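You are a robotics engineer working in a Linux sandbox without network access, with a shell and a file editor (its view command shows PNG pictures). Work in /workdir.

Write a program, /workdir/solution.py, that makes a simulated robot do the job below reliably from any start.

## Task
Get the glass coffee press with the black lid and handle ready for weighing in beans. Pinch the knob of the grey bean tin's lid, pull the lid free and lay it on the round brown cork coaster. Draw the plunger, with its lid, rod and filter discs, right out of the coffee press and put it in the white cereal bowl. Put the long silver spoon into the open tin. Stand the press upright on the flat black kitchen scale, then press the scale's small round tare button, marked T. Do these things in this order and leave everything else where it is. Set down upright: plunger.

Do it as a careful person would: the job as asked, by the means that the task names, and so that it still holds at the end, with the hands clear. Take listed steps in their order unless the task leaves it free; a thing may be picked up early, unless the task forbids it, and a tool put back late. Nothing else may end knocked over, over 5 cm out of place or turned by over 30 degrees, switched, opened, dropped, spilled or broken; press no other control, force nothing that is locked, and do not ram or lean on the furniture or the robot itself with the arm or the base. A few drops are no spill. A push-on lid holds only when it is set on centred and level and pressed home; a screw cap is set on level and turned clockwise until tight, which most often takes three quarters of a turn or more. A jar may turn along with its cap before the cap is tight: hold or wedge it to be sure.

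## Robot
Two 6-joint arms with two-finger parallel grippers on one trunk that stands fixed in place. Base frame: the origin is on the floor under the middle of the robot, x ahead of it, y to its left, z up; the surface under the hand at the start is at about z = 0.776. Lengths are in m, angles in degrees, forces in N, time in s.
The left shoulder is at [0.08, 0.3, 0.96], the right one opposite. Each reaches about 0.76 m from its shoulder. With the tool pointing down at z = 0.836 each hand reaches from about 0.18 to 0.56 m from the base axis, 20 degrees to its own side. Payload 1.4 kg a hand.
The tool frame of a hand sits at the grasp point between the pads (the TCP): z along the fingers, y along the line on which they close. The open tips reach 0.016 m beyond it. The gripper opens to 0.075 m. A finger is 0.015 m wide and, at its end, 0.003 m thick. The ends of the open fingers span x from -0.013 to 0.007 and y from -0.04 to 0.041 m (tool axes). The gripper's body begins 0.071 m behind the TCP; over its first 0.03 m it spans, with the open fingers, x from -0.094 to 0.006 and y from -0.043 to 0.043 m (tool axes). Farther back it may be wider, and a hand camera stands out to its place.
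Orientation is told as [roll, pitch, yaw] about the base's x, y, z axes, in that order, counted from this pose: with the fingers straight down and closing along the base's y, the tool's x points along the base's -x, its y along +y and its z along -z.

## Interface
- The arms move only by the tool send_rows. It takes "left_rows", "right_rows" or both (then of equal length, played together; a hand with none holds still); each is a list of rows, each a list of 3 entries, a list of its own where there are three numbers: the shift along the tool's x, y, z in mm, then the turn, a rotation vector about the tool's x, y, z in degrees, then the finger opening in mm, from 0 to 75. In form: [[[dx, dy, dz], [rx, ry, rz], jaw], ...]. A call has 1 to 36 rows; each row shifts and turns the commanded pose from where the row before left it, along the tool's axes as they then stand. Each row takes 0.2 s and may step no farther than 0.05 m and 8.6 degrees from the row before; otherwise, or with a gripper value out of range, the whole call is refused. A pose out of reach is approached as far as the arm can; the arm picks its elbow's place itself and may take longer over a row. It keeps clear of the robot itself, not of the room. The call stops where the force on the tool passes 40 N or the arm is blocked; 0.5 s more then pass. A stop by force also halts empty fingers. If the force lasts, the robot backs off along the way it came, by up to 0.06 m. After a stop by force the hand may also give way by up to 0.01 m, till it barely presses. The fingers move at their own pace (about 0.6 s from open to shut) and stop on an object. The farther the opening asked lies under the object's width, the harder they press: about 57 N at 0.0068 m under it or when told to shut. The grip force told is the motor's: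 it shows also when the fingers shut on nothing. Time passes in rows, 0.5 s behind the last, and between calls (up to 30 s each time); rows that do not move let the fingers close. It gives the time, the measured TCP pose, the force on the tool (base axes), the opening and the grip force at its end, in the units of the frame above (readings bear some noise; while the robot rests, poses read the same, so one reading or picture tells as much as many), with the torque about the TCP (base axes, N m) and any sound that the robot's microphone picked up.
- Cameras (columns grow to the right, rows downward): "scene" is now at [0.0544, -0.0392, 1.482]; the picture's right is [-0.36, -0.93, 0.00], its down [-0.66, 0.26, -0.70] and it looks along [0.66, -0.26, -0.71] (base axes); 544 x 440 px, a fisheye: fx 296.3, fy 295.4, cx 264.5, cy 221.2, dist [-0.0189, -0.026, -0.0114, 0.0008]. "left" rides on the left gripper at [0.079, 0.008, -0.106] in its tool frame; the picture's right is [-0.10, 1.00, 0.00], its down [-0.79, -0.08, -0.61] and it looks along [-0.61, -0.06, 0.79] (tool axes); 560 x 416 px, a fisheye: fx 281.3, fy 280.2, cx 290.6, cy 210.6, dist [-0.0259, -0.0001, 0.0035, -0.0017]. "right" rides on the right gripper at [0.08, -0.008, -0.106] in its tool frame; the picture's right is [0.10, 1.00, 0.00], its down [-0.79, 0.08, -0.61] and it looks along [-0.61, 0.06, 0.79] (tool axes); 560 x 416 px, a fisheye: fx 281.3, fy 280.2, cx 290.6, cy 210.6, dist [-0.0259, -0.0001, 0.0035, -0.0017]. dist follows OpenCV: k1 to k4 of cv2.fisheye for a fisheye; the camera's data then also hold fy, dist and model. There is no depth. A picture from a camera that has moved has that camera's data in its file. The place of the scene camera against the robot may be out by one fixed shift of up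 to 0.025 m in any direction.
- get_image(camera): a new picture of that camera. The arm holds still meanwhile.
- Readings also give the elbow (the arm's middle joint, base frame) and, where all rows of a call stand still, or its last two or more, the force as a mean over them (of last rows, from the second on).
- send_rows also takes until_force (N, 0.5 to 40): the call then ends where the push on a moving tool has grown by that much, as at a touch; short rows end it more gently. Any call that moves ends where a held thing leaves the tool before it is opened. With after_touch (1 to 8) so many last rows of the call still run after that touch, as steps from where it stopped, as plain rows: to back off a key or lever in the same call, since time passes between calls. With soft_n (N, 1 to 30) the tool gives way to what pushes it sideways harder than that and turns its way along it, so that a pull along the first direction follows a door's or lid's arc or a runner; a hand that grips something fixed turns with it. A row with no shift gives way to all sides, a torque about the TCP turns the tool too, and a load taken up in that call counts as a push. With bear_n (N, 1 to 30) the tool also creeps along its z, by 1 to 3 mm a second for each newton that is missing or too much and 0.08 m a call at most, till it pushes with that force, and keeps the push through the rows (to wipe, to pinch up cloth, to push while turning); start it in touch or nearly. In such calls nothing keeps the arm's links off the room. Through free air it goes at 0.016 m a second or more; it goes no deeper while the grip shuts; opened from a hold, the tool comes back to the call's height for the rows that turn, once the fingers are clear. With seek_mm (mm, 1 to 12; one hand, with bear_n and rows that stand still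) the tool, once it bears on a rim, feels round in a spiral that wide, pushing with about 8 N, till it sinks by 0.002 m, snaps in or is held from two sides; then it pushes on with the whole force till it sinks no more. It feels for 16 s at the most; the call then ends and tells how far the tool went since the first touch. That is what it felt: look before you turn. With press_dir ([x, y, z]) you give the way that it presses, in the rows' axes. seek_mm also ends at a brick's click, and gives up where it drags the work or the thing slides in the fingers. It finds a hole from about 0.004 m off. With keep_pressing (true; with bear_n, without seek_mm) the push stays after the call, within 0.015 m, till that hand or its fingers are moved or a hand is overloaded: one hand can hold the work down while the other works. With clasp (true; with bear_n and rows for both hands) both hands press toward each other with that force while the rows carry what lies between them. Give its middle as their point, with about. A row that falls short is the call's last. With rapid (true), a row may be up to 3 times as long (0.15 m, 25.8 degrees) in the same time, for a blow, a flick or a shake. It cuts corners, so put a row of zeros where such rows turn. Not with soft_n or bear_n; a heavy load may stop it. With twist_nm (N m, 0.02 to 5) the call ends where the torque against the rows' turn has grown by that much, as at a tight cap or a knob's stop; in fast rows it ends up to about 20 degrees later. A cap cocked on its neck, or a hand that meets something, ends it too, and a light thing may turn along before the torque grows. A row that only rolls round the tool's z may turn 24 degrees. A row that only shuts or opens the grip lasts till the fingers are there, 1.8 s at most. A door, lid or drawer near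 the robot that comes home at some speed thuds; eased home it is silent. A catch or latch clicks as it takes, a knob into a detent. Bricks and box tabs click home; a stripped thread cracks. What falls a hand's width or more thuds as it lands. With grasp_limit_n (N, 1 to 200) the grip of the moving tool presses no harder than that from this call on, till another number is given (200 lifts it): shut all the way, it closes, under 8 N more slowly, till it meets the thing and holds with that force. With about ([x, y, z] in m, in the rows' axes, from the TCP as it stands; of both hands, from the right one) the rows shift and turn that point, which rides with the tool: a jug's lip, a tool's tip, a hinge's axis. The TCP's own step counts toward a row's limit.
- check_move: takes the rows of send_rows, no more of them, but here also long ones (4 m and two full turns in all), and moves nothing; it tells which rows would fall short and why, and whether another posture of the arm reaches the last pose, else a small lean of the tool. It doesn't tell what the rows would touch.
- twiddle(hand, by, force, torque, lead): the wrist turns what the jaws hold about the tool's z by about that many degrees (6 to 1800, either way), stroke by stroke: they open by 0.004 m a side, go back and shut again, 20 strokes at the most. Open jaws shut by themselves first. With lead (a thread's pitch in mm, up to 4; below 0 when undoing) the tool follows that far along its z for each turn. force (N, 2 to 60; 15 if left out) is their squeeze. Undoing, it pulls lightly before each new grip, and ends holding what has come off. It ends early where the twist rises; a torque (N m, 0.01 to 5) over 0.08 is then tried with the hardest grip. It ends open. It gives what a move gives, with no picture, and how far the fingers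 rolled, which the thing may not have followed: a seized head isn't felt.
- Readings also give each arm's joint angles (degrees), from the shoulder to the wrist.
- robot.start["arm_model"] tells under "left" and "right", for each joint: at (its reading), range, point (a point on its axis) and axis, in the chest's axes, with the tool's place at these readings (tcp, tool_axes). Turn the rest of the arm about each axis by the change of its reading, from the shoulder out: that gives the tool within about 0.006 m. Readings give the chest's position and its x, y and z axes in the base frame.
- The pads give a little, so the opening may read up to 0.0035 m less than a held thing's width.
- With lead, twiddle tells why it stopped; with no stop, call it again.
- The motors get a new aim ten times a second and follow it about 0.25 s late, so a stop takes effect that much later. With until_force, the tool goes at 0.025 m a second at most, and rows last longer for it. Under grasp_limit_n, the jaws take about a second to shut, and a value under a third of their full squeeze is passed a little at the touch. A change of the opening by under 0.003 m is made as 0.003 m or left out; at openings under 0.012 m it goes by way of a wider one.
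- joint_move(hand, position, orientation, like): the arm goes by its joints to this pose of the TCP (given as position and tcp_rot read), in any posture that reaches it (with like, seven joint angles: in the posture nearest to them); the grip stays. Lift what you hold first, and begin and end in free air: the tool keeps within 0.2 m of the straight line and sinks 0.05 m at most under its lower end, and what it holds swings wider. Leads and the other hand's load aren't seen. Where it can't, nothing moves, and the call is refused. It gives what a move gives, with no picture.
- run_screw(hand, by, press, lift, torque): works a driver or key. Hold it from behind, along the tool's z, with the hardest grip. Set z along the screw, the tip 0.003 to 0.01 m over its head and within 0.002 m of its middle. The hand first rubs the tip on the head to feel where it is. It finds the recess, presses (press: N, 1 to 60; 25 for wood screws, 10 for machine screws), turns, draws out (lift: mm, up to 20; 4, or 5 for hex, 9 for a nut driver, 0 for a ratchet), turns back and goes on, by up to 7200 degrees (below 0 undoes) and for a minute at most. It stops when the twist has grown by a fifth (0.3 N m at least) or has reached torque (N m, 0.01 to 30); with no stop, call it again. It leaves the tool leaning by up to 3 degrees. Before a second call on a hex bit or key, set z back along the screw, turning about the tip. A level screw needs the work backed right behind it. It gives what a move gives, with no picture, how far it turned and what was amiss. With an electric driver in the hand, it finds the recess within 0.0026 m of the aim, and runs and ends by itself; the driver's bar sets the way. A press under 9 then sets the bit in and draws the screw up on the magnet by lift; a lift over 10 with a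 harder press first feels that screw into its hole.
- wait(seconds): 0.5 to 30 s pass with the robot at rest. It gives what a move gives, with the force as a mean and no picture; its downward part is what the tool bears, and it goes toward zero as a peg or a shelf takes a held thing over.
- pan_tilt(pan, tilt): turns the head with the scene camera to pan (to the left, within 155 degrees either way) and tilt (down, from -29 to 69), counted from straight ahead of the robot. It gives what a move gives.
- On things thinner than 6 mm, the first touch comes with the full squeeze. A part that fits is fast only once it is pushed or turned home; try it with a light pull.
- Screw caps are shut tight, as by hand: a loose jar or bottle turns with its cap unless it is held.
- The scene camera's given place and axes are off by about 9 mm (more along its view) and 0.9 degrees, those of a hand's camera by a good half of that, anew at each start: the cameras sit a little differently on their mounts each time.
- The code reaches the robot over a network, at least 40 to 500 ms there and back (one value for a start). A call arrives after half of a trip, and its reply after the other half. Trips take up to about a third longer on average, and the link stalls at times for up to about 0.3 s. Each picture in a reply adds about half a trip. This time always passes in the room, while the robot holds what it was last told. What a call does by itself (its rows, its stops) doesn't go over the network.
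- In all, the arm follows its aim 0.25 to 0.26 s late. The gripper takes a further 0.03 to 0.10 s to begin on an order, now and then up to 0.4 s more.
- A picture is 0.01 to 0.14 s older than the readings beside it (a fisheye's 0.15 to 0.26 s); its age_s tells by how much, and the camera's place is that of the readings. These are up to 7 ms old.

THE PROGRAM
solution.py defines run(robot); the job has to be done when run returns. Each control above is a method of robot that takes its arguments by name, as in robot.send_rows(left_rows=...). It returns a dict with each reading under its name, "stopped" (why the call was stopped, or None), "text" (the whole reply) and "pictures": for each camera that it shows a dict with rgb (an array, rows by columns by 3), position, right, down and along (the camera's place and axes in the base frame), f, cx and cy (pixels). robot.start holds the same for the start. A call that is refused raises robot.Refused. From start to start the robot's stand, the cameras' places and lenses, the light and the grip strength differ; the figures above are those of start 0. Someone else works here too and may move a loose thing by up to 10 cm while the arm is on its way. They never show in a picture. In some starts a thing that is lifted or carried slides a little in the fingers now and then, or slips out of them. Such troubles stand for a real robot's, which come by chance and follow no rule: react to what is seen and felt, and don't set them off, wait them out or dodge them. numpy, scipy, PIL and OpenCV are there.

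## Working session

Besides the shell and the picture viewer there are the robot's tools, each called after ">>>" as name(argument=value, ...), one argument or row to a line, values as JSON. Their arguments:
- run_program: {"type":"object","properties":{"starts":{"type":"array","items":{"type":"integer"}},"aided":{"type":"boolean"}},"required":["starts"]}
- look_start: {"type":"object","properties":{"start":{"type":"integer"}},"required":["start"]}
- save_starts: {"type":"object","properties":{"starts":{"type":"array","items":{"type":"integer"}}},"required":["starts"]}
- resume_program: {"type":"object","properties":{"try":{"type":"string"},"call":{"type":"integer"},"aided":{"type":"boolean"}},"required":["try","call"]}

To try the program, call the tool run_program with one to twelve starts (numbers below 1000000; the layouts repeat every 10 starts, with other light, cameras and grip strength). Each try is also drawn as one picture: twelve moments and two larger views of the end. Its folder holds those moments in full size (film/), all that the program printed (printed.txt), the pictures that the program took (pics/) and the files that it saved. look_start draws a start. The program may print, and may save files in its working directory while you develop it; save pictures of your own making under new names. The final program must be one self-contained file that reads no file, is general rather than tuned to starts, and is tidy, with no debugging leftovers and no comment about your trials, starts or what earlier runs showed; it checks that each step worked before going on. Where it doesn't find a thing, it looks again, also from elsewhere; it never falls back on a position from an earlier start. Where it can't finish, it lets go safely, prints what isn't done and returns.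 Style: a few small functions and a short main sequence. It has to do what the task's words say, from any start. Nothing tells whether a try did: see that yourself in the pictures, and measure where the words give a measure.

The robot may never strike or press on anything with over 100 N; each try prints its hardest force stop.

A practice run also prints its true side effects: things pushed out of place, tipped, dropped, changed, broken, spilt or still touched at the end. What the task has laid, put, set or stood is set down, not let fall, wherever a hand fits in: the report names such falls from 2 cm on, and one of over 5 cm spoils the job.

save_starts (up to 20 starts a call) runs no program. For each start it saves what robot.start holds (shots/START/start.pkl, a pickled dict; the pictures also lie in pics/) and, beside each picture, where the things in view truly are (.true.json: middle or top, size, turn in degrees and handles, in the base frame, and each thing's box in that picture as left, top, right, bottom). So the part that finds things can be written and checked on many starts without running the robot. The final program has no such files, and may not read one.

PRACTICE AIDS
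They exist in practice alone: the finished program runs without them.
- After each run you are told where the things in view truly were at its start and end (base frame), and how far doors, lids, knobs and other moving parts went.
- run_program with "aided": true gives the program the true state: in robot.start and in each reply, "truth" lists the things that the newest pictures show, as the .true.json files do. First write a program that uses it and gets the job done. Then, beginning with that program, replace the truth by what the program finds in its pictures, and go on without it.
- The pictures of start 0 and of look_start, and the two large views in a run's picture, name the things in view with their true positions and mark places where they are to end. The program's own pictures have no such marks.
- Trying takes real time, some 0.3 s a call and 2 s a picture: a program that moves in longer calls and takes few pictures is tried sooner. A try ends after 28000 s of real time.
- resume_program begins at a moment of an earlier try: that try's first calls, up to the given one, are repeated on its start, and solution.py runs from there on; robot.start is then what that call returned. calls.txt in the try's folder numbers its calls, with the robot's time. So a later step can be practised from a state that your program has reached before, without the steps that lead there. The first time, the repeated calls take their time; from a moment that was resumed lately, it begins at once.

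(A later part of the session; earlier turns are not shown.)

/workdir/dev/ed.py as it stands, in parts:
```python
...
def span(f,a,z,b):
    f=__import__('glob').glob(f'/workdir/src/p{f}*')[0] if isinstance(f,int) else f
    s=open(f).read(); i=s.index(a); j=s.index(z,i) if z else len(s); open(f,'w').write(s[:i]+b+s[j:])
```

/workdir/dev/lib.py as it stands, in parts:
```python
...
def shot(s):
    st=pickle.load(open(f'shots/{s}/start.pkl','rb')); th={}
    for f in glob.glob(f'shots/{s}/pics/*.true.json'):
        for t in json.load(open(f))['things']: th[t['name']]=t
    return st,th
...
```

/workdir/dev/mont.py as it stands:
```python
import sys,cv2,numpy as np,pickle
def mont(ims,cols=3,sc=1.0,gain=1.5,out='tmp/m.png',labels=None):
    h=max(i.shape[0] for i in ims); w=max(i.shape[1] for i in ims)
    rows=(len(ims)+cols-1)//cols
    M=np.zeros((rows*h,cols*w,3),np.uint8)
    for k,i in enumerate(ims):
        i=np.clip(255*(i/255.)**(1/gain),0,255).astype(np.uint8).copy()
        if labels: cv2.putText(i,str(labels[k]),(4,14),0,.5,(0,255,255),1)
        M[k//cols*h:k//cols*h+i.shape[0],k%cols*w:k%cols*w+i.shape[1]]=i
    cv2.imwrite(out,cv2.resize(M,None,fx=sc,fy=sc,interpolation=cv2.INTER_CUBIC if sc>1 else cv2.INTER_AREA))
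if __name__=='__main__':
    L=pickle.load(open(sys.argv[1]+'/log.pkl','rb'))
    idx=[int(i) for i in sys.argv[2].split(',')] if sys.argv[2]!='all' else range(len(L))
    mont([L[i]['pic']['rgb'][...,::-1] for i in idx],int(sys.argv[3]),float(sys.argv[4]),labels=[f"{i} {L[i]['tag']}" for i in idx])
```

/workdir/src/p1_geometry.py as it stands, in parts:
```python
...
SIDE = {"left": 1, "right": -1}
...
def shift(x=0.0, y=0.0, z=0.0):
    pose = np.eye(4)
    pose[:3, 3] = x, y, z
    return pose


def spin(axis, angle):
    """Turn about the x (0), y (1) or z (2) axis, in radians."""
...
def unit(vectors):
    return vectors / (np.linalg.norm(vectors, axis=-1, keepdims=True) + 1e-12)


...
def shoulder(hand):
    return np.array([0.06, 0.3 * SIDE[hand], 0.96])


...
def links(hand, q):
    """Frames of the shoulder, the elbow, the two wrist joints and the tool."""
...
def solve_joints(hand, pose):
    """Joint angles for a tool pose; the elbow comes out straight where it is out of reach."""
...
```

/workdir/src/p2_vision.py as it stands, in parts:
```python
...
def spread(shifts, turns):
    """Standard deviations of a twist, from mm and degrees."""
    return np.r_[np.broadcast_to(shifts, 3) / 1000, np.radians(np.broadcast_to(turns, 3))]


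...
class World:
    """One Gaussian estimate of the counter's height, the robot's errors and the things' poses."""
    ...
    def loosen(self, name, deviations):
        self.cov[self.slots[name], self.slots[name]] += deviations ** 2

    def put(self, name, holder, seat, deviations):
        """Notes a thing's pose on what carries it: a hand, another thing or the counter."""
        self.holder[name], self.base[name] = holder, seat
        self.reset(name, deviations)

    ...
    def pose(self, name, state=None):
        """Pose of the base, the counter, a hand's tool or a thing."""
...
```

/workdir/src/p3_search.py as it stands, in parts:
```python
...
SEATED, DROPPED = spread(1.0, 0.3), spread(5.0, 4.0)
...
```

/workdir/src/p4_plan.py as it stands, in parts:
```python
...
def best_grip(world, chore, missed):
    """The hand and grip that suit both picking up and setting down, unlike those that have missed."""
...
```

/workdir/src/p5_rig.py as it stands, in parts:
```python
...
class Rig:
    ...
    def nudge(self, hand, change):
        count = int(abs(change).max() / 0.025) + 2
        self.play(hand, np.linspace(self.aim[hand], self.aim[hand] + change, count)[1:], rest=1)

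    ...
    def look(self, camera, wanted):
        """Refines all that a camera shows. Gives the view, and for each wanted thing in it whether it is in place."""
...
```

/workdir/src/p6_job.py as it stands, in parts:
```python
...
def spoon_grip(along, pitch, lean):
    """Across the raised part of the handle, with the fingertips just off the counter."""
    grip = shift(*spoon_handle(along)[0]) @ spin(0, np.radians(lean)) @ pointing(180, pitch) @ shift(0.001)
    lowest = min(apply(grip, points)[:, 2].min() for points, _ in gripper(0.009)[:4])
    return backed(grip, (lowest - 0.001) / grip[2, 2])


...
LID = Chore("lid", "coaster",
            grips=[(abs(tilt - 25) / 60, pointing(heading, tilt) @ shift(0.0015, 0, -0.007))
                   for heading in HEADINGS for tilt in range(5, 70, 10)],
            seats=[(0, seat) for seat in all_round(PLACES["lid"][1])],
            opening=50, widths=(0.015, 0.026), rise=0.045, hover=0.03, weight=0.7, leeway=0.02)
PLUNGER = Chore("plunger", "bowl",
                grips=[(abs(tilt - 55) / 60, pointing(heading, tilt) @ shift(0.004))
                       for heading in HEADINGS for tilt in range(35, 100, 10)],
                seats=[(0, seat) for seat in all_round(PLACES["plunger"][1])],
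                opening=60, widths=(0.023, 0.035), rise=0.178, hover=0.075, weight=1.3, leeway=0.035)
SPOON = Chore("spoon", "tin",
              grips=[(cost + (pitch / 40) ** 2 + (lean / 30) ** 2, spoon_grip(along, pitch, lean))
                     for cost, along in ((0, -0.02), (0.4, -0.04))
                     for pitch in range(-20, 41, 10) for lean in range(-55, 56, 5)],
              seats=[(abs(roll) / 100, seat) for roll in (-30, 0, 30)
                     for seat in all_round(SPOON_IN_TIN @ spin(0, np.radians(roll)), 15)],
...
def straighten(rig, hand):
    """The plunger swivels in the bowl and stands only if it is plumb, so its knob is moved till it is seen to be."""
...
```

```bash
cd /workdir && cat src/p5_rig.py dev/debug.py dev/sum.sh dev/ed.py
```

```text
# ---------------------------------------------------------------- moving and looking

STIFFNESS = np.array([80, 80, 80, 10.5, 10.5, 10.5])  # N m for each radian that a joint gives way
FRICTION = np.radians([0.22, 0.6, 0.45, 0.55, 0.35, 0.35])  # how far a joint trails its aim
SLOW, STEADY, BRISK = 0.007, 0.018, 0.035  # m a row
PARKINGS = np.radians([[-50, -14, 98, 66, 90, 0], [10, -45, 100, 85, 90, 0], [-110, -14, 98, 66, 90, 0]])
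PEERING = np.radians([45, 35, 80, 55, 100])  # all joints but the first, with the hand's camera looking straight down


class Rig:
    """Drives the robot in true poses, making up for its soft joints."""

    def __init__(self, robot):
        self.robot, self.readings, self.world = robot, robot.start, World(robot.start)
        self.aim = dict(self.world.joints)
        self.jaw = dict.fromkeys(SIDE, 75)
        self.load = dict.fromkeys(SIDE, (0.0, np.zeros(3)))
        self.parkings, self.refuge, self.origin = list(PARKINGS), dict(self.aim), None

    def call(self, control, **arguments):
        try:
            self.readings = getattr(self.robot, control)(**arguments)
        except self.robot.Refused as refusal:
            raise Trouble(f"{control} was refused: {refusal}") from refusal
        self.world.joints = {hand: solve_joints(hand, read_pose(self.readings, hand)) for hand in SIDE}

    def sag(self, hand, q):
        """What has to be added to the joints' aims for them to bear the hand's load."""
        weight, point = self.load[hand]
        heights = np.array([apply(links(hand, q + step)[-1], point)[2] for step in 1e-5 * np.eye(7, 6)])
        return weight * (heights[:6] - heights[6]) / 1e-5 / STIFFNESS

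    def play(self, hand, aims, rest=0):
        """Sends one row for each of these joint aims, and then some rows that stand still."""
        aims = [self.aim[hand], *np.clip(aims, JOINT_MIN - np.radians([0, 0, 5, 0, 0, 0]), JOINT_MAX)]
        poses = [links(hand, q)[-1] for q in aims + aims[-1:] * rest]
        twists = [to_twist(inverse(a) @ b) for a, b in zip(poses, poses[1:])]
        rows = [[(1000 * twist[:3]).tolist(), np.degrees(twist[3:]).tolist(), self.jaw[hand]] for twist in twists]
        for done in range(0, len(rows), 36):
            self.call("send_rows", **{hand + "_rows": rows[done:done + 36]})
            stop = self.readings["stopped"] or next((key for key in self.readings if "out of reach" in key), None)
            if stop:
                self.aim[hand] = self.world.joints[hand] + self.sag(hand, self.world.joints[hand])
                raise Trouble(stop)
        self.aim[hand] = aims[-1]

    def follow(self, hand, path, pace):
        """Goes along a joint path, with the aims ahead of it by the friction and the sag."""
        q, aims = self.world.joints[hand], []
        lead = np.clip(self.aim[hand] - self.sag(hand, q) - q, -2.5 * FRICTION, 2.5 * FRICTION)
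        for goal in path:
            marks = [links(hand, mark)[-1] for mark in np.linspace(q, goal, 9)]
            count = 8 * np.max([np.divide(gap(a, b), (pace, 6.0)) for a, b in zip(marks, marks[1:])])
            for step in np.diff(np.linspace(q, goal, int(np.ceil(count - 0.01)) + 1), axis=0):
                q, lead = q + step, lead + np.clip(FRICTION * np.sign(step) - lead, -2 * abs(step), 2 * abs(step))
                aims.append(q + lead + self.sag(hand, q))
        if aims:
            self.play(hand, [(self.aim[hand] + aims[0]) / 2, *aims], rest=1)

    def nudge(self, hand, change):
        count = int(abs(change).max() / 0.025) + 2
        self.play(hand, np.linspace(self.aim[hand], self.aim[hand] + change, count)[1:], rest=1)

    def move(self, hand, pose, pace=SLOW):
        """Moves the tool in a straight line."""
        path = [self.world.joints_for(hand, mark) for mark in line(self.world.pose(hand), pose, 0.9 * pace)]
        self.follow(hand, path, pace)

    def settle(self, hand, pose):
        """Corrects what is left of the way to a pose in free air."""
        for _ in range(3):
            if gap(self.world.pose(hand), pose)[0] > 0.003:
                self.nudge(hand, np.clip(self.world.joints_for(hand, pose) - self.world.joints[hand], -0.03, 0.03))

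    def bear(self, hand, weight, point=None):
        """Takes up a weight (N; below zero it presses down) at a point of the tool's frame."""
        q = self.world.joints[hand]
        before = self.sag(hand, q)
        self.load[hand] = weight, self.load[hand][1] if point is None else point
        self.nudge(hand, self.sag(hand, q) - before)

    def set_jaw(self, hand, opening):
        self.jaw[hand] = opening
        self.play(hand, [self.aim[hand]], rest=3)
        return self.readings[hand + "_width"]

    def travel(self, hand, goal):
        route = Space(self.world, hand, self.jaw[hand]).route(self.world.joints[hand], goal)
        self.follow(hand, route, STEADY if self.world.riders(hand) else BRISK)

    def swing(self, hand, posture):
        """Folds an empty arm up, high over the counter, and only then turns it to a folded posture."""
        if abs(self.world.joints[hand] - posture).max() > 0.05:
            self.travel(hand, np.r_[self.world.joints[hand][0], posture[1:]])
            pose = links(hand, posture)[-1]
            angles = Rotation.from_matrix((pose @ inverse(pointing(0, 0)))[:3, :3]).as_euler("xyz", degrees=True)
            self.call("joint_move", hand=hand, position=pose[:3, 3].tolist(), orientation=angles.tolist(),
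                      like=np.insert(np.degrees(posture), 2, 0).tolist())
            self.aim[hand] = posture

    def assume(self, hand, posture):
        """Takes an arm to a posture by any free way."""
        if not self.world.riders(hand) and abs(posture[0] - self.world.joints[hand][0]) > 0.4:
            self.swing(hand, np.r_[posture[0], PARKINGS[0][1:]])
        self.travel(hand, posture)

    def reach(self, hand, pose):
        self.assume(hand, np.clip(self.world.joints_for(hand, pose), JOINT_MIN, JOINT_MAX))

    def park(self):
        """Clears the scene camera's view; a hand that holds something goes back over where it took it."""
        for hand in SIDE:
            if self.world.riders(hand):
                self.travel(hand, self.refuge[hand])
            else:
                self.swing(hand, self.parkings[0])

    def picture(self, camera):
        return View(camera, self.robot.get_image(camera=camera)["pictures"][camera], self.readings)

    def look(self, camera, wanted):
        """Refines all that a camera shows. Gives the view, and for each wanted thing in it whether it is in place."""
        world, view = self.world, self.picture(camera)
        if camera in SIDE:
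            world.age(camera)
            if self.jaw[camera]:
                world.observe(view, [camera])
        shown = world.in_view(view)
        seen = world.observe(view, shown)
        for name in wanted:
            if name in shown and name not in seen:
                world.loosen(name, sliding(name, 8) if world.holder[name] == "counter" else DROPPED)
                seen = seen + world.observe(view, [name])
        return view, {name: name in seen for name in wanted if name in shown}

# ================= development layer (not part of the final program)
import sys, pickle, time, traceback
np.set_printoptions(suppress=True,linewidth=200)
_REPLAY=False; _LOG=[]; _TRUTH={}; _SC={}; _NP=[0]; _R=[None]
_TN=dict(tin='bean tin',coaster='coaster',bowl='cereal bowl',scale='kitchen scale',spoon='spoon',lid='lid',plunger='plunger',press='coffee press')
_TP=dict(tin=[0,0,.045],coaster=[0,0,.003],bowl=[0,0,.034],scale=[0,0,.009],spoon=[0,0,.008],lid=[0,0,-.017],plunger=[0,0,-.092],press=[.027,0,.0865])
def _err(w,n):
    t=_TRUTH.get(_TN[n])
    if not t or not w.known(n): return ''
    P=w.pose(n); e=np.round((apply(P,_TP[n])-t['centre'])*1000).astype(int)
    y=' y%d'%((np.degrees(np.arctan2(P[1,0],P[0,0]))-t['yaw']+180)%360-180) if n in TURNS else ''
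    tl=' t%.0f/%d'%(tilt_of(P),t.get('tilt',0)) if tilt_of(P)>1.5 or t.get('tilt',0)>1 else ''
    return '(%d,%d,%d%s%s)'%(*e,y,tl)
class _Spy:
    def __init__(s,robot):
        s.r=robot; s.Refused=robot.Refused; s.start=robot.start; s.note('start',{},s.start)
    def note(s,c,a,r):
        for x in r.get('truth') or []: _TRUTH[x['name']]=x
        _LOG.append((c,a,r,dict(_TRUTH)))
        if c=='get_image': _NP[0]+=1
        ex={k:v for k,v in r.items() if k=='heard' or 'reach' in k or (k=='stopped' and v)}
        if ex: print('    !!',len(_LOG)-1,ex)
    def __getattr__(s,c):
        def f(**a):
            r=getattr(s.r,c)(**a); s.note(c,a,r); return r
        return f
def _wrap(owner,name,after,before=None):
    old=owner[name] if isinstance(owner,dict) else getattr(owner,name)
    def f(*a,**k):
        if before: before(*a,**k)
        r=old(*a,**k); after(r,*a,**k); return r
    if isinstance(owner,dict): owner[name]=f
    else: setattr(owner,name,f)
def _fmt(w): return ' '.join(f'{k}:{a/max(b,1):.2f}/{b}'+(f'w{c:.2f}' if c<.45 else '')+(_err(w,k) if k in _TN else '') for k,(a,b,c) in _SC.items())
def _show(tag):
    def f(r,s,h,pose=None,*a,**k):
        w=s.world; R=s.readings; P=w.pose(h)
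        e='err %s %.1f'%(np.round((P-pose)[:3,3]*1000).astype(int),gap(P,pose)[1]) if np.shape(pose)==(4,4) else pose
        print('    .',tag,len(_LOG)-1,h[0],R['time_s'],e,'lag',np.round(np.degrees(w.joints[h]-s.aim[h]),1),'Fz',R[h+'_force'][2],'w',R[h+'_width'],'q',np.round(np.degrees(w.joints[h])).astype(int))
    return f
_wrap(World,'fit',lambda r,*a:_SC.update(r[2]))
_wrap(Rig,'look',lambda r,s,c,*a:print('  look',_NP[0]-1,c,_fmt(s.world),'MISSING' if False in r[1].values() else ''),lambda *a:_SC.clear())
for _n in ('move','settle','reach','bear','set_jaw'): _wrap(Rig,_n,_show(_n))
_wrap(Search,'everywhere',lambda r,s,*a:print('    search',[(round(float(x),2),np.round(p[:2,3],2).tolist()) for x,p in sorted(r,key=lambda x:-x[0])[:3]]))
_wrap(Search,'polish',lambda r,*a:_R.__setitem__(0,r))
_G=globals()
_wrap(_G,'locate',lambda r,w,v,n,*a:print('  locate',n,r,w.holder.get(n),_fmt(w),_err(w,n) if n=='spoon' else ''),lambda *a:_SC.clear())
_wrap(_G,'note_spoon',lambda r,w,s,p:print('  spoon',r,'%.2f'%s,_err(w,'spoon')))
_wrap(_G,'is_done',lambda r,w,v,c:print('DONE' if r else '  not yet',c.thing))
_wrap(_G,'best_grip',lambda r,w,c,f:print('GRIP',c.thing,r[0],'z',np.round(r[1][:3,2],2),'cpu %.0f'%time.process_time()))
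_wrap(_G,'let_go',lambda r,s,*a:print('  released',*[n+_err(s.world,n) for n in s.world.things]))
_run=run
def run(robot):
    out=sys.stdout
    if not _REPLAY: sys.stdout=open('out.txt','w',buffering=1)
    try: _run(_Spy(robot))
    except Exception: print(traceback.format_exc())
    finally:
        print('END cpu %.0f'%time.process_time()); sys.stdout=out
        if not _REPLAY: pickle.dump(_LOG,open('log.pkl','wb'))
import copy
_WORLDS=[]
_wrap(Rig,'look',lambda r,s,c,*a:_LOG[-1][1].__setitem__('world',copy.deepcopy(s.world.__dict__)))
_wrap(_G,'bed_in',_show('bed_in'))

def _ti(s,*a): print('TROUBLE',*a); Exception.__init__(s,*a)
Trouble.__init__=_ti
_wrap(_G,'shows_zero',lambda r,*a:print('DONE tare' if r else 'TROUBLE not zero'))
#!/bin/bash
for d in runs/$1_start*; do echo "== $d: $(grep -E 'TROUBLE|!!|GRIP|DONE|MISSING|Trace|Error|END|^Not' $d/out.txt | sed -E "s/ z \[.*//; s/^ +!! ([0-9]+) \{'heard': '([a-z, ]+)'\}/\2@\1/; s/^ +look ([0-9]+) ([a-z]+).*MISSING/miss\1\2/; s/GRIP [a-z]+ (.)[a-z]+/\1/; s/DONE ([a-z]+)/[\1]/" | cut -c1-190 | tr '\n' ' ')"; done
def sub(f,a,b):
    f=__import__('glob').glob(f'/workdir/src/p{f}*')[0] if isinstance(f,int) else f
    s=open(f).read(); assert s.count(a)==1,(f,a,s.count(a)); open(f,'w').write(s.replace(a,b))
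def span(f,a,z,b):
    f=__import__('glob').glob(f'/workdir/src/p{f}*')[0] if isinstance(f,int) else f
    s=open(f).read(); i=s.index(a); j=s.index(z,i) if z else len(s); open(f,'w').write(s[:i]+b+s[j:])
```

```bash
cd /workdir && cat src/p6_job.py
```

```text
# ---------------------------------------------------------------- the chores

HEADINGS = range(0, 360, 15)


def all_round(seat, step=10):
    return [spin(2, np.radians(turn)) @ seat for turn in range(0, 360, step)]


def spoon_grip(along, pitch, lean):
    """Across the raised part of the handle, with the fingertips just off the counter."""
    grip = shift(*spoon_handle(along)[0]) @ spin(0, np.radians(lean)) @ pointing(180, pitch) @ shift(0.001)
    lowest = min(apply(grip, points)[:, 2].min() for points, _ in gripper(0.009)[:4])
    return backed(grip, (lowest - 0.001) / grip[2, 2])


SPOON_IN_TIN = shift(0.026, 0, 0.012) @ spin(1, np.radians(59)) @ shift(-0.094, 0, -0.008)

LID = Chore("lid", "coaster",
            grips=[(abs(tilt - 25) / 60, pointing(heading, tilt) @ shift(0.0015, 0, -0.007))
                   for heading in HEADINGS for tilt in range(5, 70, 10)],
            seats=[(0, seat) for seat in all_round(PLACES["lid"][1])],
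            opening=50, widths=(0.015, 0.026), rise=0.045, hover=0.03, weight=0.7, leeway=0.02)
PLUNGER = Chore("plunger", "bowl",
                grips=[(abs(tilt - 55) / 60, pointing(heading, tilt) @ shift(0.004))
                       for heading in HEADINGS for tilt in range(35, 100, 10)],
                seats=[(0, seat) for seat in all_round(PLACES["plunger"][1])],
                opening=60, widths=(0.023, 0.035), rise=0.178, hover=0.075, weight=1.3, leeway=0.035)
SPOON = Chore("spoon", "tin",
              grips=[(cost + (pitch / 40) ** 2 + (lean / 30) ** 2, spoon_grip(along, pitch, lean))
                     for cost, along in ((0, -0.02), (0.4, -0.04))
                     for pitch in range(-20, 41, 10) for lean in range(-55, 56, 5)],
              seats=[(abs(roll) / 100, seat) for roll in (-30, 0, 30)
                     for seat in all_round(SPOON_IN_TIN @ spin(0, np.radians(roll)), 15)],
              opening=32, widths=(0.0004, 0.016), rise=0.035, hover=0.11, weight=0.3, leeway=0.03)
PRESS = Chore("press", "scale",
              grips=[(cost, shift(0.097, 0, height) @ pointing(heading, tilt) @ shift(z=0.002))
                     for heading in (-90, 90) for cost, tilt, height in ((0, 72, 0.083), (0.3, 80, 0.098))],
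              seats=[(short * 60 + (abs(turn + 60) < 45), shift(y=-short) @ PLACES["press"][1] @ spin(2, np.radians(turn)))
                     for short in (0, 0.01, 0.02) for turn in range(-180, 180, 10)],
              opening=44, widths=(0.009, 0.022), rise=0.045, hover=0.025, weight=4.1, leeway=0.02)


# ---------------------------------------------------------------- finding and checking

SOLIDS = ("press", "scale", "tin", "coaster", "bowl", "lid", "plunger")


def survey(rig, wanted):
    """Makes sure where these things are, with the head and the arms elsewhere if need be. Gives the last view."""
    world, in_place = rig.world, {}
    for glance in np.repeat([0, 30, -30, 70, -70], len(PARKINGS)):
        rig.park()
        x, y, _ = sum((world.pose(name)[:3, 3] for name in world.things), np.array([0.01, 0, 0]))
        rig.call("pan_tilt", pan=float(np.clip(np.degrees(np.arctan2(y, x)) + glance, -150, 150)), tilt=52)
        loose = [name for name in SOLIDS if world.holder.get(name) not in SIDE]
        view, verdicts = rig.look("scene", loose)
        in_place.update(verdicts)
        for name in loose:
            if not in_place.get(name, name in world.holder) and locate(world, view, name):
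                in_place.update(dict.fromkeys([name, *world.riders(name)], True))
        lost = [name for name in SOLIDS if not world.known(name) or (name in wanted and not in_place.get(name, True))]
        if not lost:
            return view
        rig.parkings.append(rig.parkings.pop(0))
    raise Trouble("can't find the " + " or the ".join(lost))


def find_spoon(rig):
    """The spoon hardly shows from afar, so the hands' cameras sweep the counter for it, beginning over the tin."""
    tin = rig.world.pose("tin")[:3, 3]
    hands = sorted(SIDE, key=lambda hand: np.linalg.norm(tin - shoulder(hand)))
    for turns, hand in itertools.product([(-56, -42, -28, -14), (-84, -70, 0, 14)], hands):
        rig.jaw[hand], sightings = 15, []
        for turn in turns:
            rig.assume(hand, np.r_[np.radians(np.clip(turn - SIDE[hand] * bearing(hand, tin), -140, 45)), PEERING])
            sightings.append(sight_spoon(rig.world, rig.look(hand, [])[0]))
        rig.park()
        if note_spoon(rig.world, *max(sightings, key=first)):
            return
    raise Trouble("can't find the spoon")


def confirm(rig, cameras, name):
    """Looks at a thing again, and breaks the step off if it isn't where it was."""
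    world, verdicts = rig.world, []
    for camera in cameras:
        view, in_place = rig.look(camera, [name])
        verdicts += in_place.values()
        if name == "spoon":
            verdicts.append(note_spoon(world, *SpoonSearch(world, view).sideways(world.pose(name))))
    if verdicts and not any(verdicts):
        raise Trouble(f"the {name} isn't where it was")


def is_done(world, view, chore):
    if chore is SPOON:
        return spoon_in_tin(world, view)
    seat = world.seat(chore.thing)
    return (world.holder[chore.thing] == chore.place and tilt_of(seat) < 10
            and min(gap(seat, goal)[0] for _, goal in chore.seats) < chore.leeway)


# ---------------------------------------------------------------- handling

GIVE = 0.004  # how much closer than planned the hand may come to things once it has had a good look


def close_in(rig, hand, name, grip):
    """Nears a tool pose on a thing, looking at the thing on the way."""
    world = rig.world
    stand = world.holder[name] if name in NESTS and world.holder[name] == NESTS[name][0] else name
    space = Space(world, hand, rig.jaw[hand])
    far = [distance for distance in (0.13, 0.1, 0.075) if space.cost([backed(world.pose(name) @ grip, distance)]) < 3]
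    for distance in (*far[:1], STANDOFF):
        rig.reach(hand, backed(world.pose(name) @ grip, distance))
        world.loosen(stand, sliding(stand, 2))
        confirm(rig, [hand], stand)
    if Space(world, hand, 0, [name, world.holder[name]]).cost([world.pose(name) @ grip], GIVE) == np.inf:
        raise Trouble(f"this grip doesn't reach the {name}")


def let_go(rig, hand, opening):
    """Takes the strain off the arm, opens the fingers little by little and backs away."""
    rig.load[hand] = 0.0, np.zeros(3)
    rig.nudge(hand, rig.world.joints[hand] - rig.aim[hand])
    width = max(1000 * rig.readings[hand + "_width"], 12)
    for stage in (width + 0.5, width + 4, max(opening, width + 4)):
        rig.set_jaw(hand, min(stage, 75))
    rig.move(hand, backed(rig.world.pose(hand)))


def bed_in(rig, hand):
    """Presses the held thing down while circling, so that it slides to the lowest place of a hollow."""
    rig.bear(hand, -2.5)
    aim, turns = links(hand, rig.aim[hand])[-1], np.linspace(0, 8 * np.pi, 33)[1:]
    offsets = 0.009 * np.sin(turns / 8) * [np.cos(turns), np.sin(turns)]
    rig.play(hand, [solve_joints(hand, shift(x, y) @ aim) for x, y in offsets.T], rest=1)


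def straighten(rig, hand):
    """The plunger swivels in the bowl and stands only if it is plumb, so its knob is moved till it is seen to be."""
    for _ in range(6):
        rig.world.loosen("plunger", spread(1, 3))
        rig.look(hand, ["plunger"])
        pose = rig.world.pose("plunger")
        if tilt_of(pose) < 0.8:
            return
        aim = shift(*np.clip(-0.12 * pose[:2, 2], -0.015, 0.015)) @ links(hand, rig.aim[hand])[-1]
        rig.nudge(hand, solve_joints(hand, aim) - rig.aim[hand])


def check_hold(rig, chore):
    """Breaks the step off if the thing has slipped out of the fingers."""
    hand = rig.world.holder.get(chore.thing)
    if hand in SIDE and rig.set_jaw(hand, 0) < 0.7 * chore.widths[0]:
        rig.world.forget(chore.thing)
        let_go(rig, hand, chore.opening)
        raise Trouble(f"the {chore.thing} slipped")


def pick_up(rig, chore, missed):
    world, name = rig.world, chore.thing
    hand, grip = best_grip(world, chore, missed)
    rig.jaw[hand] = chore.opening
    close_in(rig, hand, name, grip)
    tool = world.pose(name) @ grip
    rig.move(hand, tool)
    if chore is SPOON:
        rig.bear(hand, -2.5, FINGERTIP)
    else:
        rig.settle(hand, tool)
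    if not chore.widths[0] < rig.set_jaw(hand, 0) < chore.widths[1]:
        missed.append((hand, grip))
        let_go(rig, hand, chore.opening)
        raise Trouble(f"the fingers missed the {name}")
    raised, rig.origin = shift(z=chore.rise) @ world.pose(hand), (world.holder[name], world.seat(name))
    world.put(name, hand, inverse(world.pose(hand)) @ world.pose(name), spread(2, 1.5))
    rig.refuge[hand] = world.joints_for(hand, raised)
    rig.bear(hand, chore.weight, world.seat(name)[:3, 3])
    rig.move(hand, raised)
    check_hold(rig, chore)
    rig.look(hand, [name])


def set_down(rig, chore):
    world, name = rig.world, chore.thing
    hand = world.holder[name]
    cost, seat = best_seat(Space(world, hand, 0, [name]), chore, inverse(world.seat(name)), GIVE)
    if cost == np.inf:
        return False

    def above(height):
        return shift(z=height) @ world.pose(chore.place) @ seat @ inverse(world.seat(name))

    rig.reach(hand, above(chore.hover))
    world.loosen(name, spread(2, 1.5))
    confirm(rig, [hand, "scene"], chore.place)
    rig.move(hand, above(chore.hover))
    rig.move(hand, above(0.012))
    rig.settle(hand, above(0.012))
    rig.move(hand, above(-0.003))
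    if chore.place == "bowl":
        bed_in(rig, hand)
        straighten(rig, hand)
    rig.bear(hand, 0.0)
    world.put(name, chore.place, seat, spread([4, 4, 1], [1, 1, 3]))
    let_go(rig, hand, chore.opening)
    rig.look(hand, [name])
    return True


def put_back(rig, chore):
    place, seat = rig.origin
    set_down(rig, replace(chore, place=place, seats=[(0, seat)], hover=chore.rise))


# ---------------------------------------------------------------- the job

def transfer(rig, chore, missed):
    """One go at moving a thing to its place; true once it is seen there."""
    check_hold(rig, chore)
    view = survey(rig, [chore.thing, chore.place])
    if rig.world.holder.get(chore.thing) not in SIDE:
        if is_done(rig.world, view, chore):
            return True
        if chore is SPOON:
            find_spoon(rig)
        pick_up(rig, chore, missed)
    if not set_down(rig, chore):
        put_back(rig, chore)
    return False


def tare(rig, chore, missed):
    """One go at the tare button, with a push that grows till it clicks; true once the scale shows zero."""
    world = rig.world
    survey(rig, ["scale"])
    spaces = {hand: Space(world, hand, 0, ["scale"]) for hand in SIDE}
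    touches = [(abs(tilt - 30) / 60, shift(*BUTTON) @ pointing(heading, tilt) @ shift(*-FINGERTIP))
               for heading in HEADINGS for tilt in range(15, 56, 5)]
    scale = world.pose("scale")
    cost, hand, touch = min(((cost + spaces[hand].cost([scale @ touch, backed(scale @ touch)]), hand, touch)
                             for hand in SIDE for cost, touch in touches), key=first)
    if cost == np.inf:
        raise Trouble("the tare button is out of reach")
    rig.jaw[hand] = 0
    close_in(rig, hand, "scale", touch)
    tool = world.pose("scale") @ touch
    rig.move(hand, shift(z=0.01) @ tool)
    rig.settle(hand, shift(z=0.01) @ tool)
    rig.move(hand, shift(z=-0.003) @ tool)
    heard = rig.readings.get("heard", "")
    for force in (4, 8, 15, 26):
        rig.bear(hand, -force, FINGERTIP)
        if "click" in heard + rig.readings.get("heard", ""):
            break
    rig.bear(hand, 0.0)
    rig.move(hand, shift(z=0.01) @ backed(tool))
    return shows_zero(world, rig.look(hand, ["scale"])[0])


def persist(rig, step, chore):
    """Repeats a step till it is seen to have worked; tells what went wrong if it never does."""
    missed = []
    for _ in range(8):
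        try:
            if step(rig, chore, missed):
                return None
            reason = "the result doesn't look right"
        except Trouble as trouble:
            reason = str(trouble)
    return reason


def get_ready(rig):
    for name, (holder, seat) in NESTS.items():
        rig.world.put(name, holder, seat, SEATED)
    for hand in SIDE:
        with suppress(Trouble):
            rig.move(hand, shift(z=0.15) @ rig.world.pose(hand) @ spin(1, -0.2), BRISK)


def stand_clear(rig, chore):
    """Puts back what is still held, and parks the arms."""
    for _ in range(3):
        with suppress(Trouble):
            if chore and rig.world.holder.get(chore.thing) in SIDE:
                put_back(rig, chore)
            return rig.park()


STEPS = [("laying the tin's lid on the coaster", transfer, LID), ("standing the plunger in the bowl", transfer, PLUNGER),
         ("putting the spoon in the tin", transfer, SPOON), ("standing the press on the scale", transfer, PRESS),
         ("taring the scale", tare, None)]


def run(robot):
    rig = Rig(robot)
    get_ready(rig)
    for done, (_, step, chore) in enumerate(STEPS):
        reason = persist(rig, step, chore)
        if reason:
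            print(f"Not done ({reason}):", "; ".join(words for words, _, _ in STEPS[done:]))
            break
    stand_clear(rig, chore)
```

```bash
cd /workdir && cat dev/t10.py && ls runs | tail -20 && grep -E "GRIP|TROUBLE|spoon" runs/020_start11/out.txt runs/020_start34/out.txt | cut -c1-220 | head -50
```

```text
from lib import *
def sg(flip,pitch,lean,x):
    z=np.interp(x,[-.075,.018],[.0015,.0165])
    grip = shift(x, 0, z) @ spin(0, np.radians(lean)) @ pointing(flip, pitch) @ shift(0.001)
    lowest = min(apply(grip, points)[:, 2].min() for points, _ in gripper(0.009)[:4])
    return backed(grip, (lowest - 0.001) / grip[2, 2])
par=[(f,p,l,x) for f,ps in ((180,(-20,-10,0,10,20,30,40)),(0,(20,30,40,50))) for p in ps for l in range(-55,56,5) for x in (-.02,-.04)]
SPOON.grips=[((p/40)**2+(l/30)**2+(x<-.03)*.4,sg(f,p,l,x)) for f,p,l,x in par]
def mk(s):
    st,T=shot(s); w=World(st)
    t=T['bean tin'] if 'bean tin' in T else None
    if t is None: return None
    z=t['foot_top_z'][0]; w.mean[w.slots['counter']]=z
    F=shift(*t['centre'][:2])@spin(2,np.radians(t['yaw']+90))
    for n,(x,y) in dict(tin=(0,0),coaster=(-.085,.12),spoon=(.08,.13),press=(0,-.22),bowl=(.03,-.4),scale=(.22,-.15)).items():
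        w.put(n,'counter',F@shift(x,y)@spin(2,-np.pi/2),SEATED)
    return w
if __name__=='__main__':
  rng=np.random.default_rng(0)
  for s in (0,1,2,3,4,5,6,7,8,9,11,12,27,34,45,54):
    out=[]
    for k in range(7):
        w=mk(s)
        if w is None: break
        w.put('lid','coaster',LID.seats[0][1],SEATED); w.put('plunger','bowl',PLUNGER.seats[0][1],SEATED)
        if k:
            a=np.radians([0,-30,0,30,60,90,150][k]); w.base['spoon']=w.base['spoon']@spin(2,np.pi/2+a)@shift(.09)@spin(2,-np.pi/2-a)
        t=time.time()
        try:
            h,g=best_grip(w,SPOON,[]); i=[j for j,(c,x) in enumerate(SPOON.grips) if x is g][0]
            out.append('%s%d/%d/%d/%d'%(h[0],*par[i][:3],-1000*par[i][3]))
        except Trouble: out.append('NONE r%.2f'%min(np.linalg.norm((w.pose('spoon')[:3,3]-shoulder(h))[:2]) for h in SIDE))
    print(s,' | '.join(out),'%.1fs'%(time.time()-t),flush=True)
016_start9
017_start11
017_start12
017_start13
017_start14
017_start7
017_start9
018_start11
018_start12
018_start13
018_start14
018_start7
018_start9
019_start12
020_start11
020_start12
020_start15
020_start34
020_start7
021_start7
runs/020_start11/out.txt:GRIP lid right z [ 0.55  0.15 -0.82] cpu 13
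runs/020_start11/out.txt:GRIP plunger right z [ 0.    0.91 -0.42] cpu 16
runs/020_start11/out.txt:  not yet spoon
runs/020_start11/out.txt:  spoon True 0.74 (11,1,-2 y1)
runs/020_start11/out.txt:GRIP spoon left z [ 0.17  0.7  -0.7 ] cpu 29
runs/020_start11/out.txt:  spoon True 0.81 (7,1,-2 y0)
runs/020_start11/out.txt:  spoon True 0.79 (5,1,-2 y0)
runs/020_start11/out.txt:  released lid(10,3,-1) plunger(12,-3,-1) press(12,-2,-1 y0) scale(14,-1,-1 y0) tin(10,0,-1) coaster(10,2,-1) bowl(11,-5,-1) spoon(-19,12,-2 y32)
runs/020_start11/out.txt:TROUBLE the fingers missed the spoon
runs/020_start11/out.txt:  not yet spoon
runs/020_start11/out.txt:  spoon False 0.55 (-19,12,-2 y32)
runs/020_start11/out.txt:  spoon False 0.60 (-19,12,-2 y32)
runs/020_start11/out.txt:  spoon False 0.47 (-19,12,-2 y32)
runs/020_start11/out.txt:  spoon False 0.46 (-19,12,-2 y32)
runs/020_start11/out.txt:TROUBLE can't find the spoon
runs/020_start11/out.txt:  not yet spoon
runs/020_start11/out.txt:  spoon False 0.46 (-19,12,-2 y32)
runs/020_start11/out.txt:  spoon True 0.61 (15,4,-2 y4)
runs/020_start11/out.txt:GRIP spoon left z [-0.34  0.77 -0.54] cpu 98
runs/020_start11/out.txt:  spoon True 0.75 (7,9,-2 y-1)
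runs/020_start11/out.txt:  spoon False 0.35 (53,-27,-3 y-1 t0/17)
runs/020_start11/out.txt:TROUBLE the spoon isn't where it was
runs/020_start11/out.txt:  not yet spoon
runs/020_start11/out.txt:  spoon True 0.61 (14,2,-3 y-2 t0/17)
runs/020_start11/out.txt:GRIP spoon left z [-0.17  0.7  -0.7 ] cpu 111
runs/020_start11/out.txt:  spoon True 0.73 (8,6,-3 y-6 t0/17)
runs/020_start11/out.txt:  spoon True 0.75 (8,6,-3 y-5 t0/17)
runs/020_start11/out.txt:  released lid(9,2,-1) plunger(12,-3,-2) press(12,-2,-2 y1) scale(14,0,-2 y0) tin(25,-5,-2) coaster(9,2,-2) bowl(12,-5,-2) spoon(18,1,14 y17 t59/47)
runs/020_start11/out.txt:DONE spoon
runs/020_start11/out.txt:GRIP press right z [ 0.    0.98 -0.17] cpu 112
runs/020_start11/out.txt:  released lid(9,2,-1) plunger(12,-3,-3) press(5,0,-2 y1) scale(14,0,-2 y0) tin(10,-1,-2) coaster(9,2,-2) bowl(11,-5,-2) spoon(4,4,14 y17 t59/47)
runs/020_start34/out.txt:GRIP lid right z [ 0.55  0.15 -0.82] cpu 12
runs/020_start34/out.txt:GRIP plunger right z [ 0.23  0.88 -0.42] cpu 15
runs/020_start34/out.txt:  not yet spoon
runs/020_start34/out.txt:  spoon True 0.65 (2,10,-4 y5)
runs/020_start34/out.txt:GRIP spoon left z [ 0.17  0.49 -0.85] cpu 29
runs/020_start34/out.txt:  spoon True 0.82 (5,10,-2 y2)
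runs/020_start34/out.txt:  spoon False 0.32 (-59,25,-2 y4 t0/6)
runs/020_start34/out.txt:TROUBLE the spoon isn't where it was
runs/020_start34/out.txt:  not yet spoon
runs/020_start34/out.txt:  spoon True 0.79 (7,2,-2 y-1)
runs/020_start34/out.txt:GRIP spoon left z [ 0.17  0.81 -0.56] cpu 42
runs/020_start34/out.txt:  spoon True 0.76 (12,2,-2 y0)
runs/020_start34/out.txt:  spoon True 0.78 (6,2,-2 y-1)
runs/020_start34/out.txt:  released lid(4,4,-2) plunger(2,-2,-2) press(3,-1,-2 y0) scale(6,0,-2 y0) tin(4,2,-2) coaster(4,6,-2) bowl(3,-2,-2) spoon(86,71,-3 y163 t0/17)
runs/020_start34/out.txt:TROUBLE the fingers missed the spoon
runs/020_start34/out.txt:  not yet spoon
runs/020_start34/out.txt:  spoon True 0.62 (9,4,-4 y-5 t0/17)
runs/020_start34/out.txt:TROUBLE no arm reaches both the spoon and the tin
runs/020_start34/out.txt:  not yet spoon
```

```bash
cd /workdir && cat dev/x2.py dev/mkx.py dev/tr.py dev/smoke.py; ls shots/34; cat shots/34/pics/*scene*.true.json | head -c 2500
```

```text
TRIALS=[(-.02,20,'fast')]+[(a,l,m) for l in (45,35,55) for a,m in ((.005,'slow'),(.005,'fast'),(-.02,'slow'),(.005,'soft'),(-.02,'soft'),(.015,'slow'),(-.008,'slow'),(-.02,'fast'))]
def run(robot):
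    out=open('out.txt','w',buffering=1); rig=resumed(robot); h='left'; w=rig.world; rig.jaw[h]=32
    def tr(): return {t['name']:t for t in rig.readings['truth']}['spoon']
    def note():
        t=tr(); w.put('spoon','counter',shift(t['centre'][0]+.004,t['centre'][1]+.002)@spin(2,np.radians(t['yaw'])),SEATED); return w.pose('spoon')
    N=shift(.05,.03)@note()
    for along,lean,mode in TRIALS:
      try:
        P=note(); t0=tr(); sp=Space(w,h,1,['spoon'])
        c,grip=min(((sp.cost([P@g,backed(P@g)],.002)+(p/20)**2,g) for p in (-20,-10,0,10,20) for g in [spoon_grip(along,p,lean)]),key=first)
        if c==np.inf: print(along,lean,mode,'infeasible',t0,file=out); continue
        rig.jaw[h]=32; rig.reach(h,backed(P@grip)); rig.move(h,P@grip); rig.bear(h,-2.5,FINGERTIP)
        if mode=='slow': rig.call('send_rows',left_rows=[[[0,0,0],[0,0,0],j] for j in (26,21,17,14,12,12,9,6,3,0,0)],grasp_limit_n=200)
        if mode=='soft': rig.call('send_rows',left_rows=[[[0,0,0],[0,0,0],0]]*6,grasp_limit_n=5)
        rig.call('send_rows',left_rows=[[[0,0,0],[0,0,0],0]],grasp_limit_n=200)
        w1=rig.set_jaw(h,0); rig.bear(h,.3); rig.move(h,shift(z=.03)@w.pose(h)); w2=rig.set_jaw(h,0); t=tr()
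        print(along,lean,mode,'t0',t0['tilt'],'w',w1,w2,'d',np.round((np.array(t['centre'])-t0['centre'])*1000),'yaw',t['yaw']-t0['yaw'],'tilt',t['tilt'],file=out)
        if w2>.0004:
            c=shift(*t['centre'][:2]); dy=(np.degrees(np.arctan2(N[1,0],N[0,0]))-t['yaw']+180)%360-180
            G=shift(*N[:2,3])@spin(2,np.radians(np.clip(dy,-25,25)))@inverse(c)@w.pose(h)
            rig.move(h,G,STEADY); rig.move(h,shift(z=-.026)@G)
        rig.set_jaw(h,14); rig.set_jaw(h,28); rig.move(h,backed(w.pose(h)))
      except Trouble as e:
        print(along,lean,mode,'T',e,file=out); rig.load[h]=0.,np.zeros(3); rig.set_jaw(h,28); rig.move(h,backed(w.pose(h)))
"""solution.py = src + world of a logged look + experiment"""
import sys,pickle,base64,glob,zlib
L=pickle.load(open(sys.argv[1]+'/log.pkl','rb')); k=int(sys.argv[2])
w=[a['world'] for c,a,r,t in L[:k+1] if 'world' in a][-1]
s=''.join(open(f).read() for f in sorted(glob.glob('src/p*.py')))
s+='\nimport pickle,base64,zlib\n_W=pickle.loads(zlib.decompress(base64.b64decode(%r)))\n'%base64.b64encode(zlib.compress(pickle.dumps(w)))
s+='def resumed(robot):\n    rig=Rig(robot); j=rig.world.joints; vars(rig.world).update(_W); rig.world.joints=j; return rig\n'
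open('solution.py','w').write(s+''.join(open(f).read() for f in sys.argv[3:]))
from lib import *
L=pickle.load(open(sys.argv[1]+'/log.pkl','rb')); a,b=sys.argv[2:4]; old=None
for i in range(int(sys.argv[4]),int(sys.argv[5])+1):
    c,ar,r,T=L[i]; s='%s tilt %s yaw %s'%(np.round((np.array(T[a]['centre'])-T[b]['centre'])*1000),T[a].get('tilt'),T[a]['yaw'])
    if s!=old: print(i,c,list(r.get('pictures',{})),s)
    old=s
print(T[a])
"""replays a logged run's pictures against solution.py with a perfect kinematic arm; catches crashes"""
import sys,pickle,os
os.chdir('/workdir'); L=pickle.load(open(sys.argv[1]+'/log.pkl','rb'))
src=open('solution.py').read().replace('_REPLAY=False','_REPLAY=True'); G={'__name__':'sol'}
import types; m=types.ModuleType('sol'); sys.modules['sol']=m; exec(compile(src,'solution.py','exec'),m.__dict__)
class R:
    class Refused(Exception): pass
    start=L[0][2]; i=0
    def __getattr__(s,c):
        def f(**a):
            if c=='get_image':
                while True:
                    s.i+=1
                    if s.i>=len(L): raise SystemExit('log over')
                    if L[s.i][0]=='get_image': break
                if L[s.i][1]['camera']!=a['camera']: raise SystemExit('diverged at %d'%s.i)
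                return L[s.i][2]
            if s.i+1<len(L) and L[s.i+1][0]!='get_image': s.i+=1
            k=s.i
            while L[k][0]=='get_image': k-=1
            return L[k][2]
        return f
m.run(R())
pics
start.pkl
{"time_s": 0.0, "things": [{"name": "bean tin", "centre": [0.594, -0.144, 0.827], "size": [0.091, 0.091, 0.09], "yaw": -90.0, "tilt": 0, "foot_top_z": [0.782, 0.872], "box": [147, 324, 182, 355]}, {"name": "plunger", "centre": [0.595, -0.364, 0.905], "size": [0.098, 0.098, 0.202], "yaw": -90.0, "tilt": 0, "foot_top_z": [0.804, 1.006], "handles": [[0.595, -0.364, 0.998]]}, {"name": "cereal bowl", "centre": [0.626, -0.544, 0.816], "size": [0.15, 0.148, 0.068], "yaw": -90.0, "tilt": 0, "foot_top_z": [0.782, 0.85]}, {"name": "spoon", "centre": [0.674, -0.014, 0.79], "size": [0.189, 0.039, 0.018], "yaw": -90.0, "tilt": 0, "foot_top_z": [0.782, 0.799], "handles": [[0.674, 0.012, 0.79]], "box": [90, 317, 147, 360]}, {"name": "coffee press", "centre": [0.595, -0.391, 0.868], "size": [0.154, 0.096, 0.173], "yaw": -90.0, "tilt": 0, "foot_top_z": [0.782, 0.955], "handles": [[0.595, -0.461, 0.877]], "box": [207, 282, 253, 307]}, {"name": "kitchen scale pan", "top": [0.833, -0.294, 0.8], "size": [0.146, 0.14], "yaw": -90.0}, {"name": "lid", "centre": [0.594, -0.144, 0.88], "size": [0.096, 0.096, 0.044], "yaw": -90.0, "tilt": 0, "foot_top_z": [0.858, 0.901], "handles": [[0.594, -0.144, 0.897]], "box": [141, 309, 178, 341]}, {"name": "coaster", "centre": [0.509, -0.025, 0.785], "size": [0.1, 0.1, 0.006], "yaw": -90.0, "tilt": 0, "foot_top_z": [0.782, 0.788], "box": [123, 359, 164, 398]}, {"name": "clear plastic bag", "centre": [0.692, 0.385, 0.782], "corners": [[0.841, 0.238, 0.784], [0.8, 0.56, 0.784], [0.544, 0.528, 0.784], [0.585, 0.206, 0.783]], "top_z":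 0.786, "own_corners": [[0.544, 0.528, 0.784], [0.585, 0.206, 0.783], [0.841, 0.238, 0.784], [0.8, 0.56, 0.784]], "lies_open": 1.0, "box": [-26, 298, 109, 465]}, {"name": "kitchen scale", "centre": [0.815, -0.294, 0.791], "size": [0.17, 0.22, 0.018], "yaw": -90.0, "tilt": 0, "foot_top_z": [0.782, 0.8], "box": [146, 253, 208, 307]}, {"name": "saucer", "centre": [0.623, 0.651, 0.792], "size": [0.16, 0.16, 0.021], "yaw": -10.0, "tilt": 0, "foot_top_z": [0.782, 0.803], "box": [-7, 378, 12, 408]}]}
```

```bash
cd /workdir/dev && cat lib.py && python3 - <<'E'
from ed import *
span(6,'def straighten','def check_hold','''def straighten(rig, hand):
    """The plunger swivels in the bowl and stands only if it is plumb, so its knob is moved till it is seen to be.
    It is left a degree toward the hand, since the opening fingers push it away."""
    for _ in range(6):
        rig.world.loosen("plunger", spread(1, 3))
        rig.look(hand, ["plunger"])
        lean = rig.world.pose("plunger")[:2, 2] + np.radians(1) * unit(rig.world.pose(hand)[:2, 2])
        if np.linalg.norm(lean) < np.radians(0.8):
            return
        aim = shift(*np.clip(-0.19 * lean, -0.015, 0.015)) @ links(hand, rig.aim[hand])[-1]
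        rig.nudge(hand, solve_joints(hand, aim) - rig.aim[hand])


''')
E
cat > t10.py <<'E'
from lib import *
import sys
par=[(p,l,x) for p in (-20,-10,0,10,20,30,40) for l in range(-55,56,5) for x in eval(sys.argv[1])]
SPOON.grips=[((p/40)**2+(l/30)**2+(x<-.03)*(.4+abs(l)/20),spoon_grip(x,p,l)) for p,l,x in par]
def mk(s):
    st,T=shot(s); w=World(st)
    t=T['bean tin'] if 'bean tin' in T else None
    if t is None: return None
    z=t['foot_top_z'][0]; w.mean[w.slots['counter']]=z
    F=shift(*t['centre'][:2])@spin(2,np.radians(t['yaw']+90))
    for n,(x,y) in dict(tin=(0,0),coaster=(-.085,.12),spoon=(.08,.13),press=(0,-.22),bowl=(.03,-.4),scale=(.22,-.15)).items():
        w.put(n,'counter',F@shift(x,y)@spin(2,-np.pi/2),SEATED)
    return w
if __name__=='__main__':
  for s in (0,5,7,9,11,12,27,34,45,54):
    out=[]
    for k in range(7):
        w=mk(s)
        if w is None: break
        w.put('lid','coaster',LID.seats[0][1],SEATED); w.put('plunger','bowl',PLUNGER.seats[0][1],SEATED)
        if k:
            a=np.radians([0,-30,0,30,60,90,150][k]); w.base['spoon']=w.base['spoon']@spin(2,np.pi/2+a)@shift(.08)@spin(2,-np.pi/2-a)
        t=time.time()
        r=min(np.linalg.norm((w.pose('spoon')[:3,3]-shoulder(h))[:2]) for h in SIDE)
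        try:
            h,g=best_grip(w,SPOON,[]); i=[j for j,(c,x) in enumerate(SPOON.grips) if x is g][0]
            out.append('r%.2f %s%d/%d/%d'%(r,h[0],*par[i][:2],-1000*par[i][2]))
        except Trouble: out.append('r%.2f NONE'%r)
    print(s,' | '.join(out),'%.1fs'%(time.time()-t),flush=True)
E
OMP_NUM_THREADS=1 python3 t10.py '(-.02,-.04)'
```

```text
import sys,pickle,glob,time,json
sys.path.insert(0,'/workdir/dev')
from mont import mont
LAST={}
def DEBUG(view,scores): LAST.update(scores)
for f in sorted(glob.glob('/workdir/src/p*.py')): exec(compile(open(f).read(),f,'exec'))
np.set_printoptions(suppress=True,linewidth=200)
TRUE=dict(press='plunger',tin='bean tin',coaster='coaster',bowl='cereal bowl',scale='kitchen scale',spoon='spoon')
def truepose(T,m):
    z=[T[k]['foot_top_z'][0] for k in ('bean tin','coaster','cereal bowl','kitchen scale') if k in T][0]
    t=T[TRUE[m]]; return shift(*t['centre'][:2],z)@spin(2,np.radians(t['yaw']))
def overlay(w,v,rgb):
    im=rgb[...,::-1].copy(); names=w.things+([v.camera] if v.camera in SIDE else [])
    for n,P in zip(names,w.in_camera(v,names,w.mean)):
        for u,vv in v.project(apply(P,w.contour(v,n,P)[0])):
            if 0<=u<im.shape[1]-1 and 0<=vv<im.shape[0]-1: im[int(round(vv)),int(round(u))]=(0,255,0)
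    return im
def fmt(sc): return ' '.join(f'{k}:{a/max(b,1):.2f}/{b}' for k,(a,b,*_) in sc.items())
def shot(s):
    st=pickle.load(open(f'shots/{s}/start.pkl','rb')); th={}
    for f in glob.glob(f'shots/{s}/pics/*.true.json'):
        for t in json.load(open(f))['things']: th[t['name']]=t
    return st,th
def looks(run):
    """(index, world, view, rgb, truth) for each look of a run"""
    L=pickle.load(open(run+'/log.pkl','rb')); n=-1; last=L[0][2]
    for c,a,r,t in L:
        if c!='get_image': last=r; continue
        n+=1
        if 'world' in a:
            w=World.__new__(World); w.__dict__=a['world']; p=r['pictures'][a['camera']]
            yield n,w,View(a['camera'],p,last),p['rgb'],t
def spoon_true(w,T):
    t=T['spoon']; off=w.pose('tin')[:2,3]-np.array(T['bean tin']['centre'][:2]) if w.known('tin') else 0
    return shift(*(np.array(t['centre'][:2])+off),w.counter)@spin(2,np.radians(t['yaw']))
def rect(w,v,img,P,xs,ys,z):
    X,Y=np.meshgrid(xs,ys); pts=np.dstack([X,Y,z(X) if callable(z) else 0*X+z])
    return sample(img,v.project(apply(w.in_camera(v,['base'],w.mean)[0]@P,pts)))Traceback (most recent call last):
  File "/workdir/dev/t10.py", line 18, in <module>
    w=mk(s)
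  File "/workdir/dev/t10.py", line 6, in mk
    st,T=shot(s); w=World(st)
         ~~~~^^^
  File "/workdir/dev/lib.py", line 20, in shot
    st=pickle.load(open(f'shots/{s}/start.pkl','rb')); th={}
                   ~~~~^^^^^^^^^^^^^^^^^^^^^^^^^^^^^
FileNotFoundError: [Errno 2] No such file or directory: 'shots/0/start.pkl'
```

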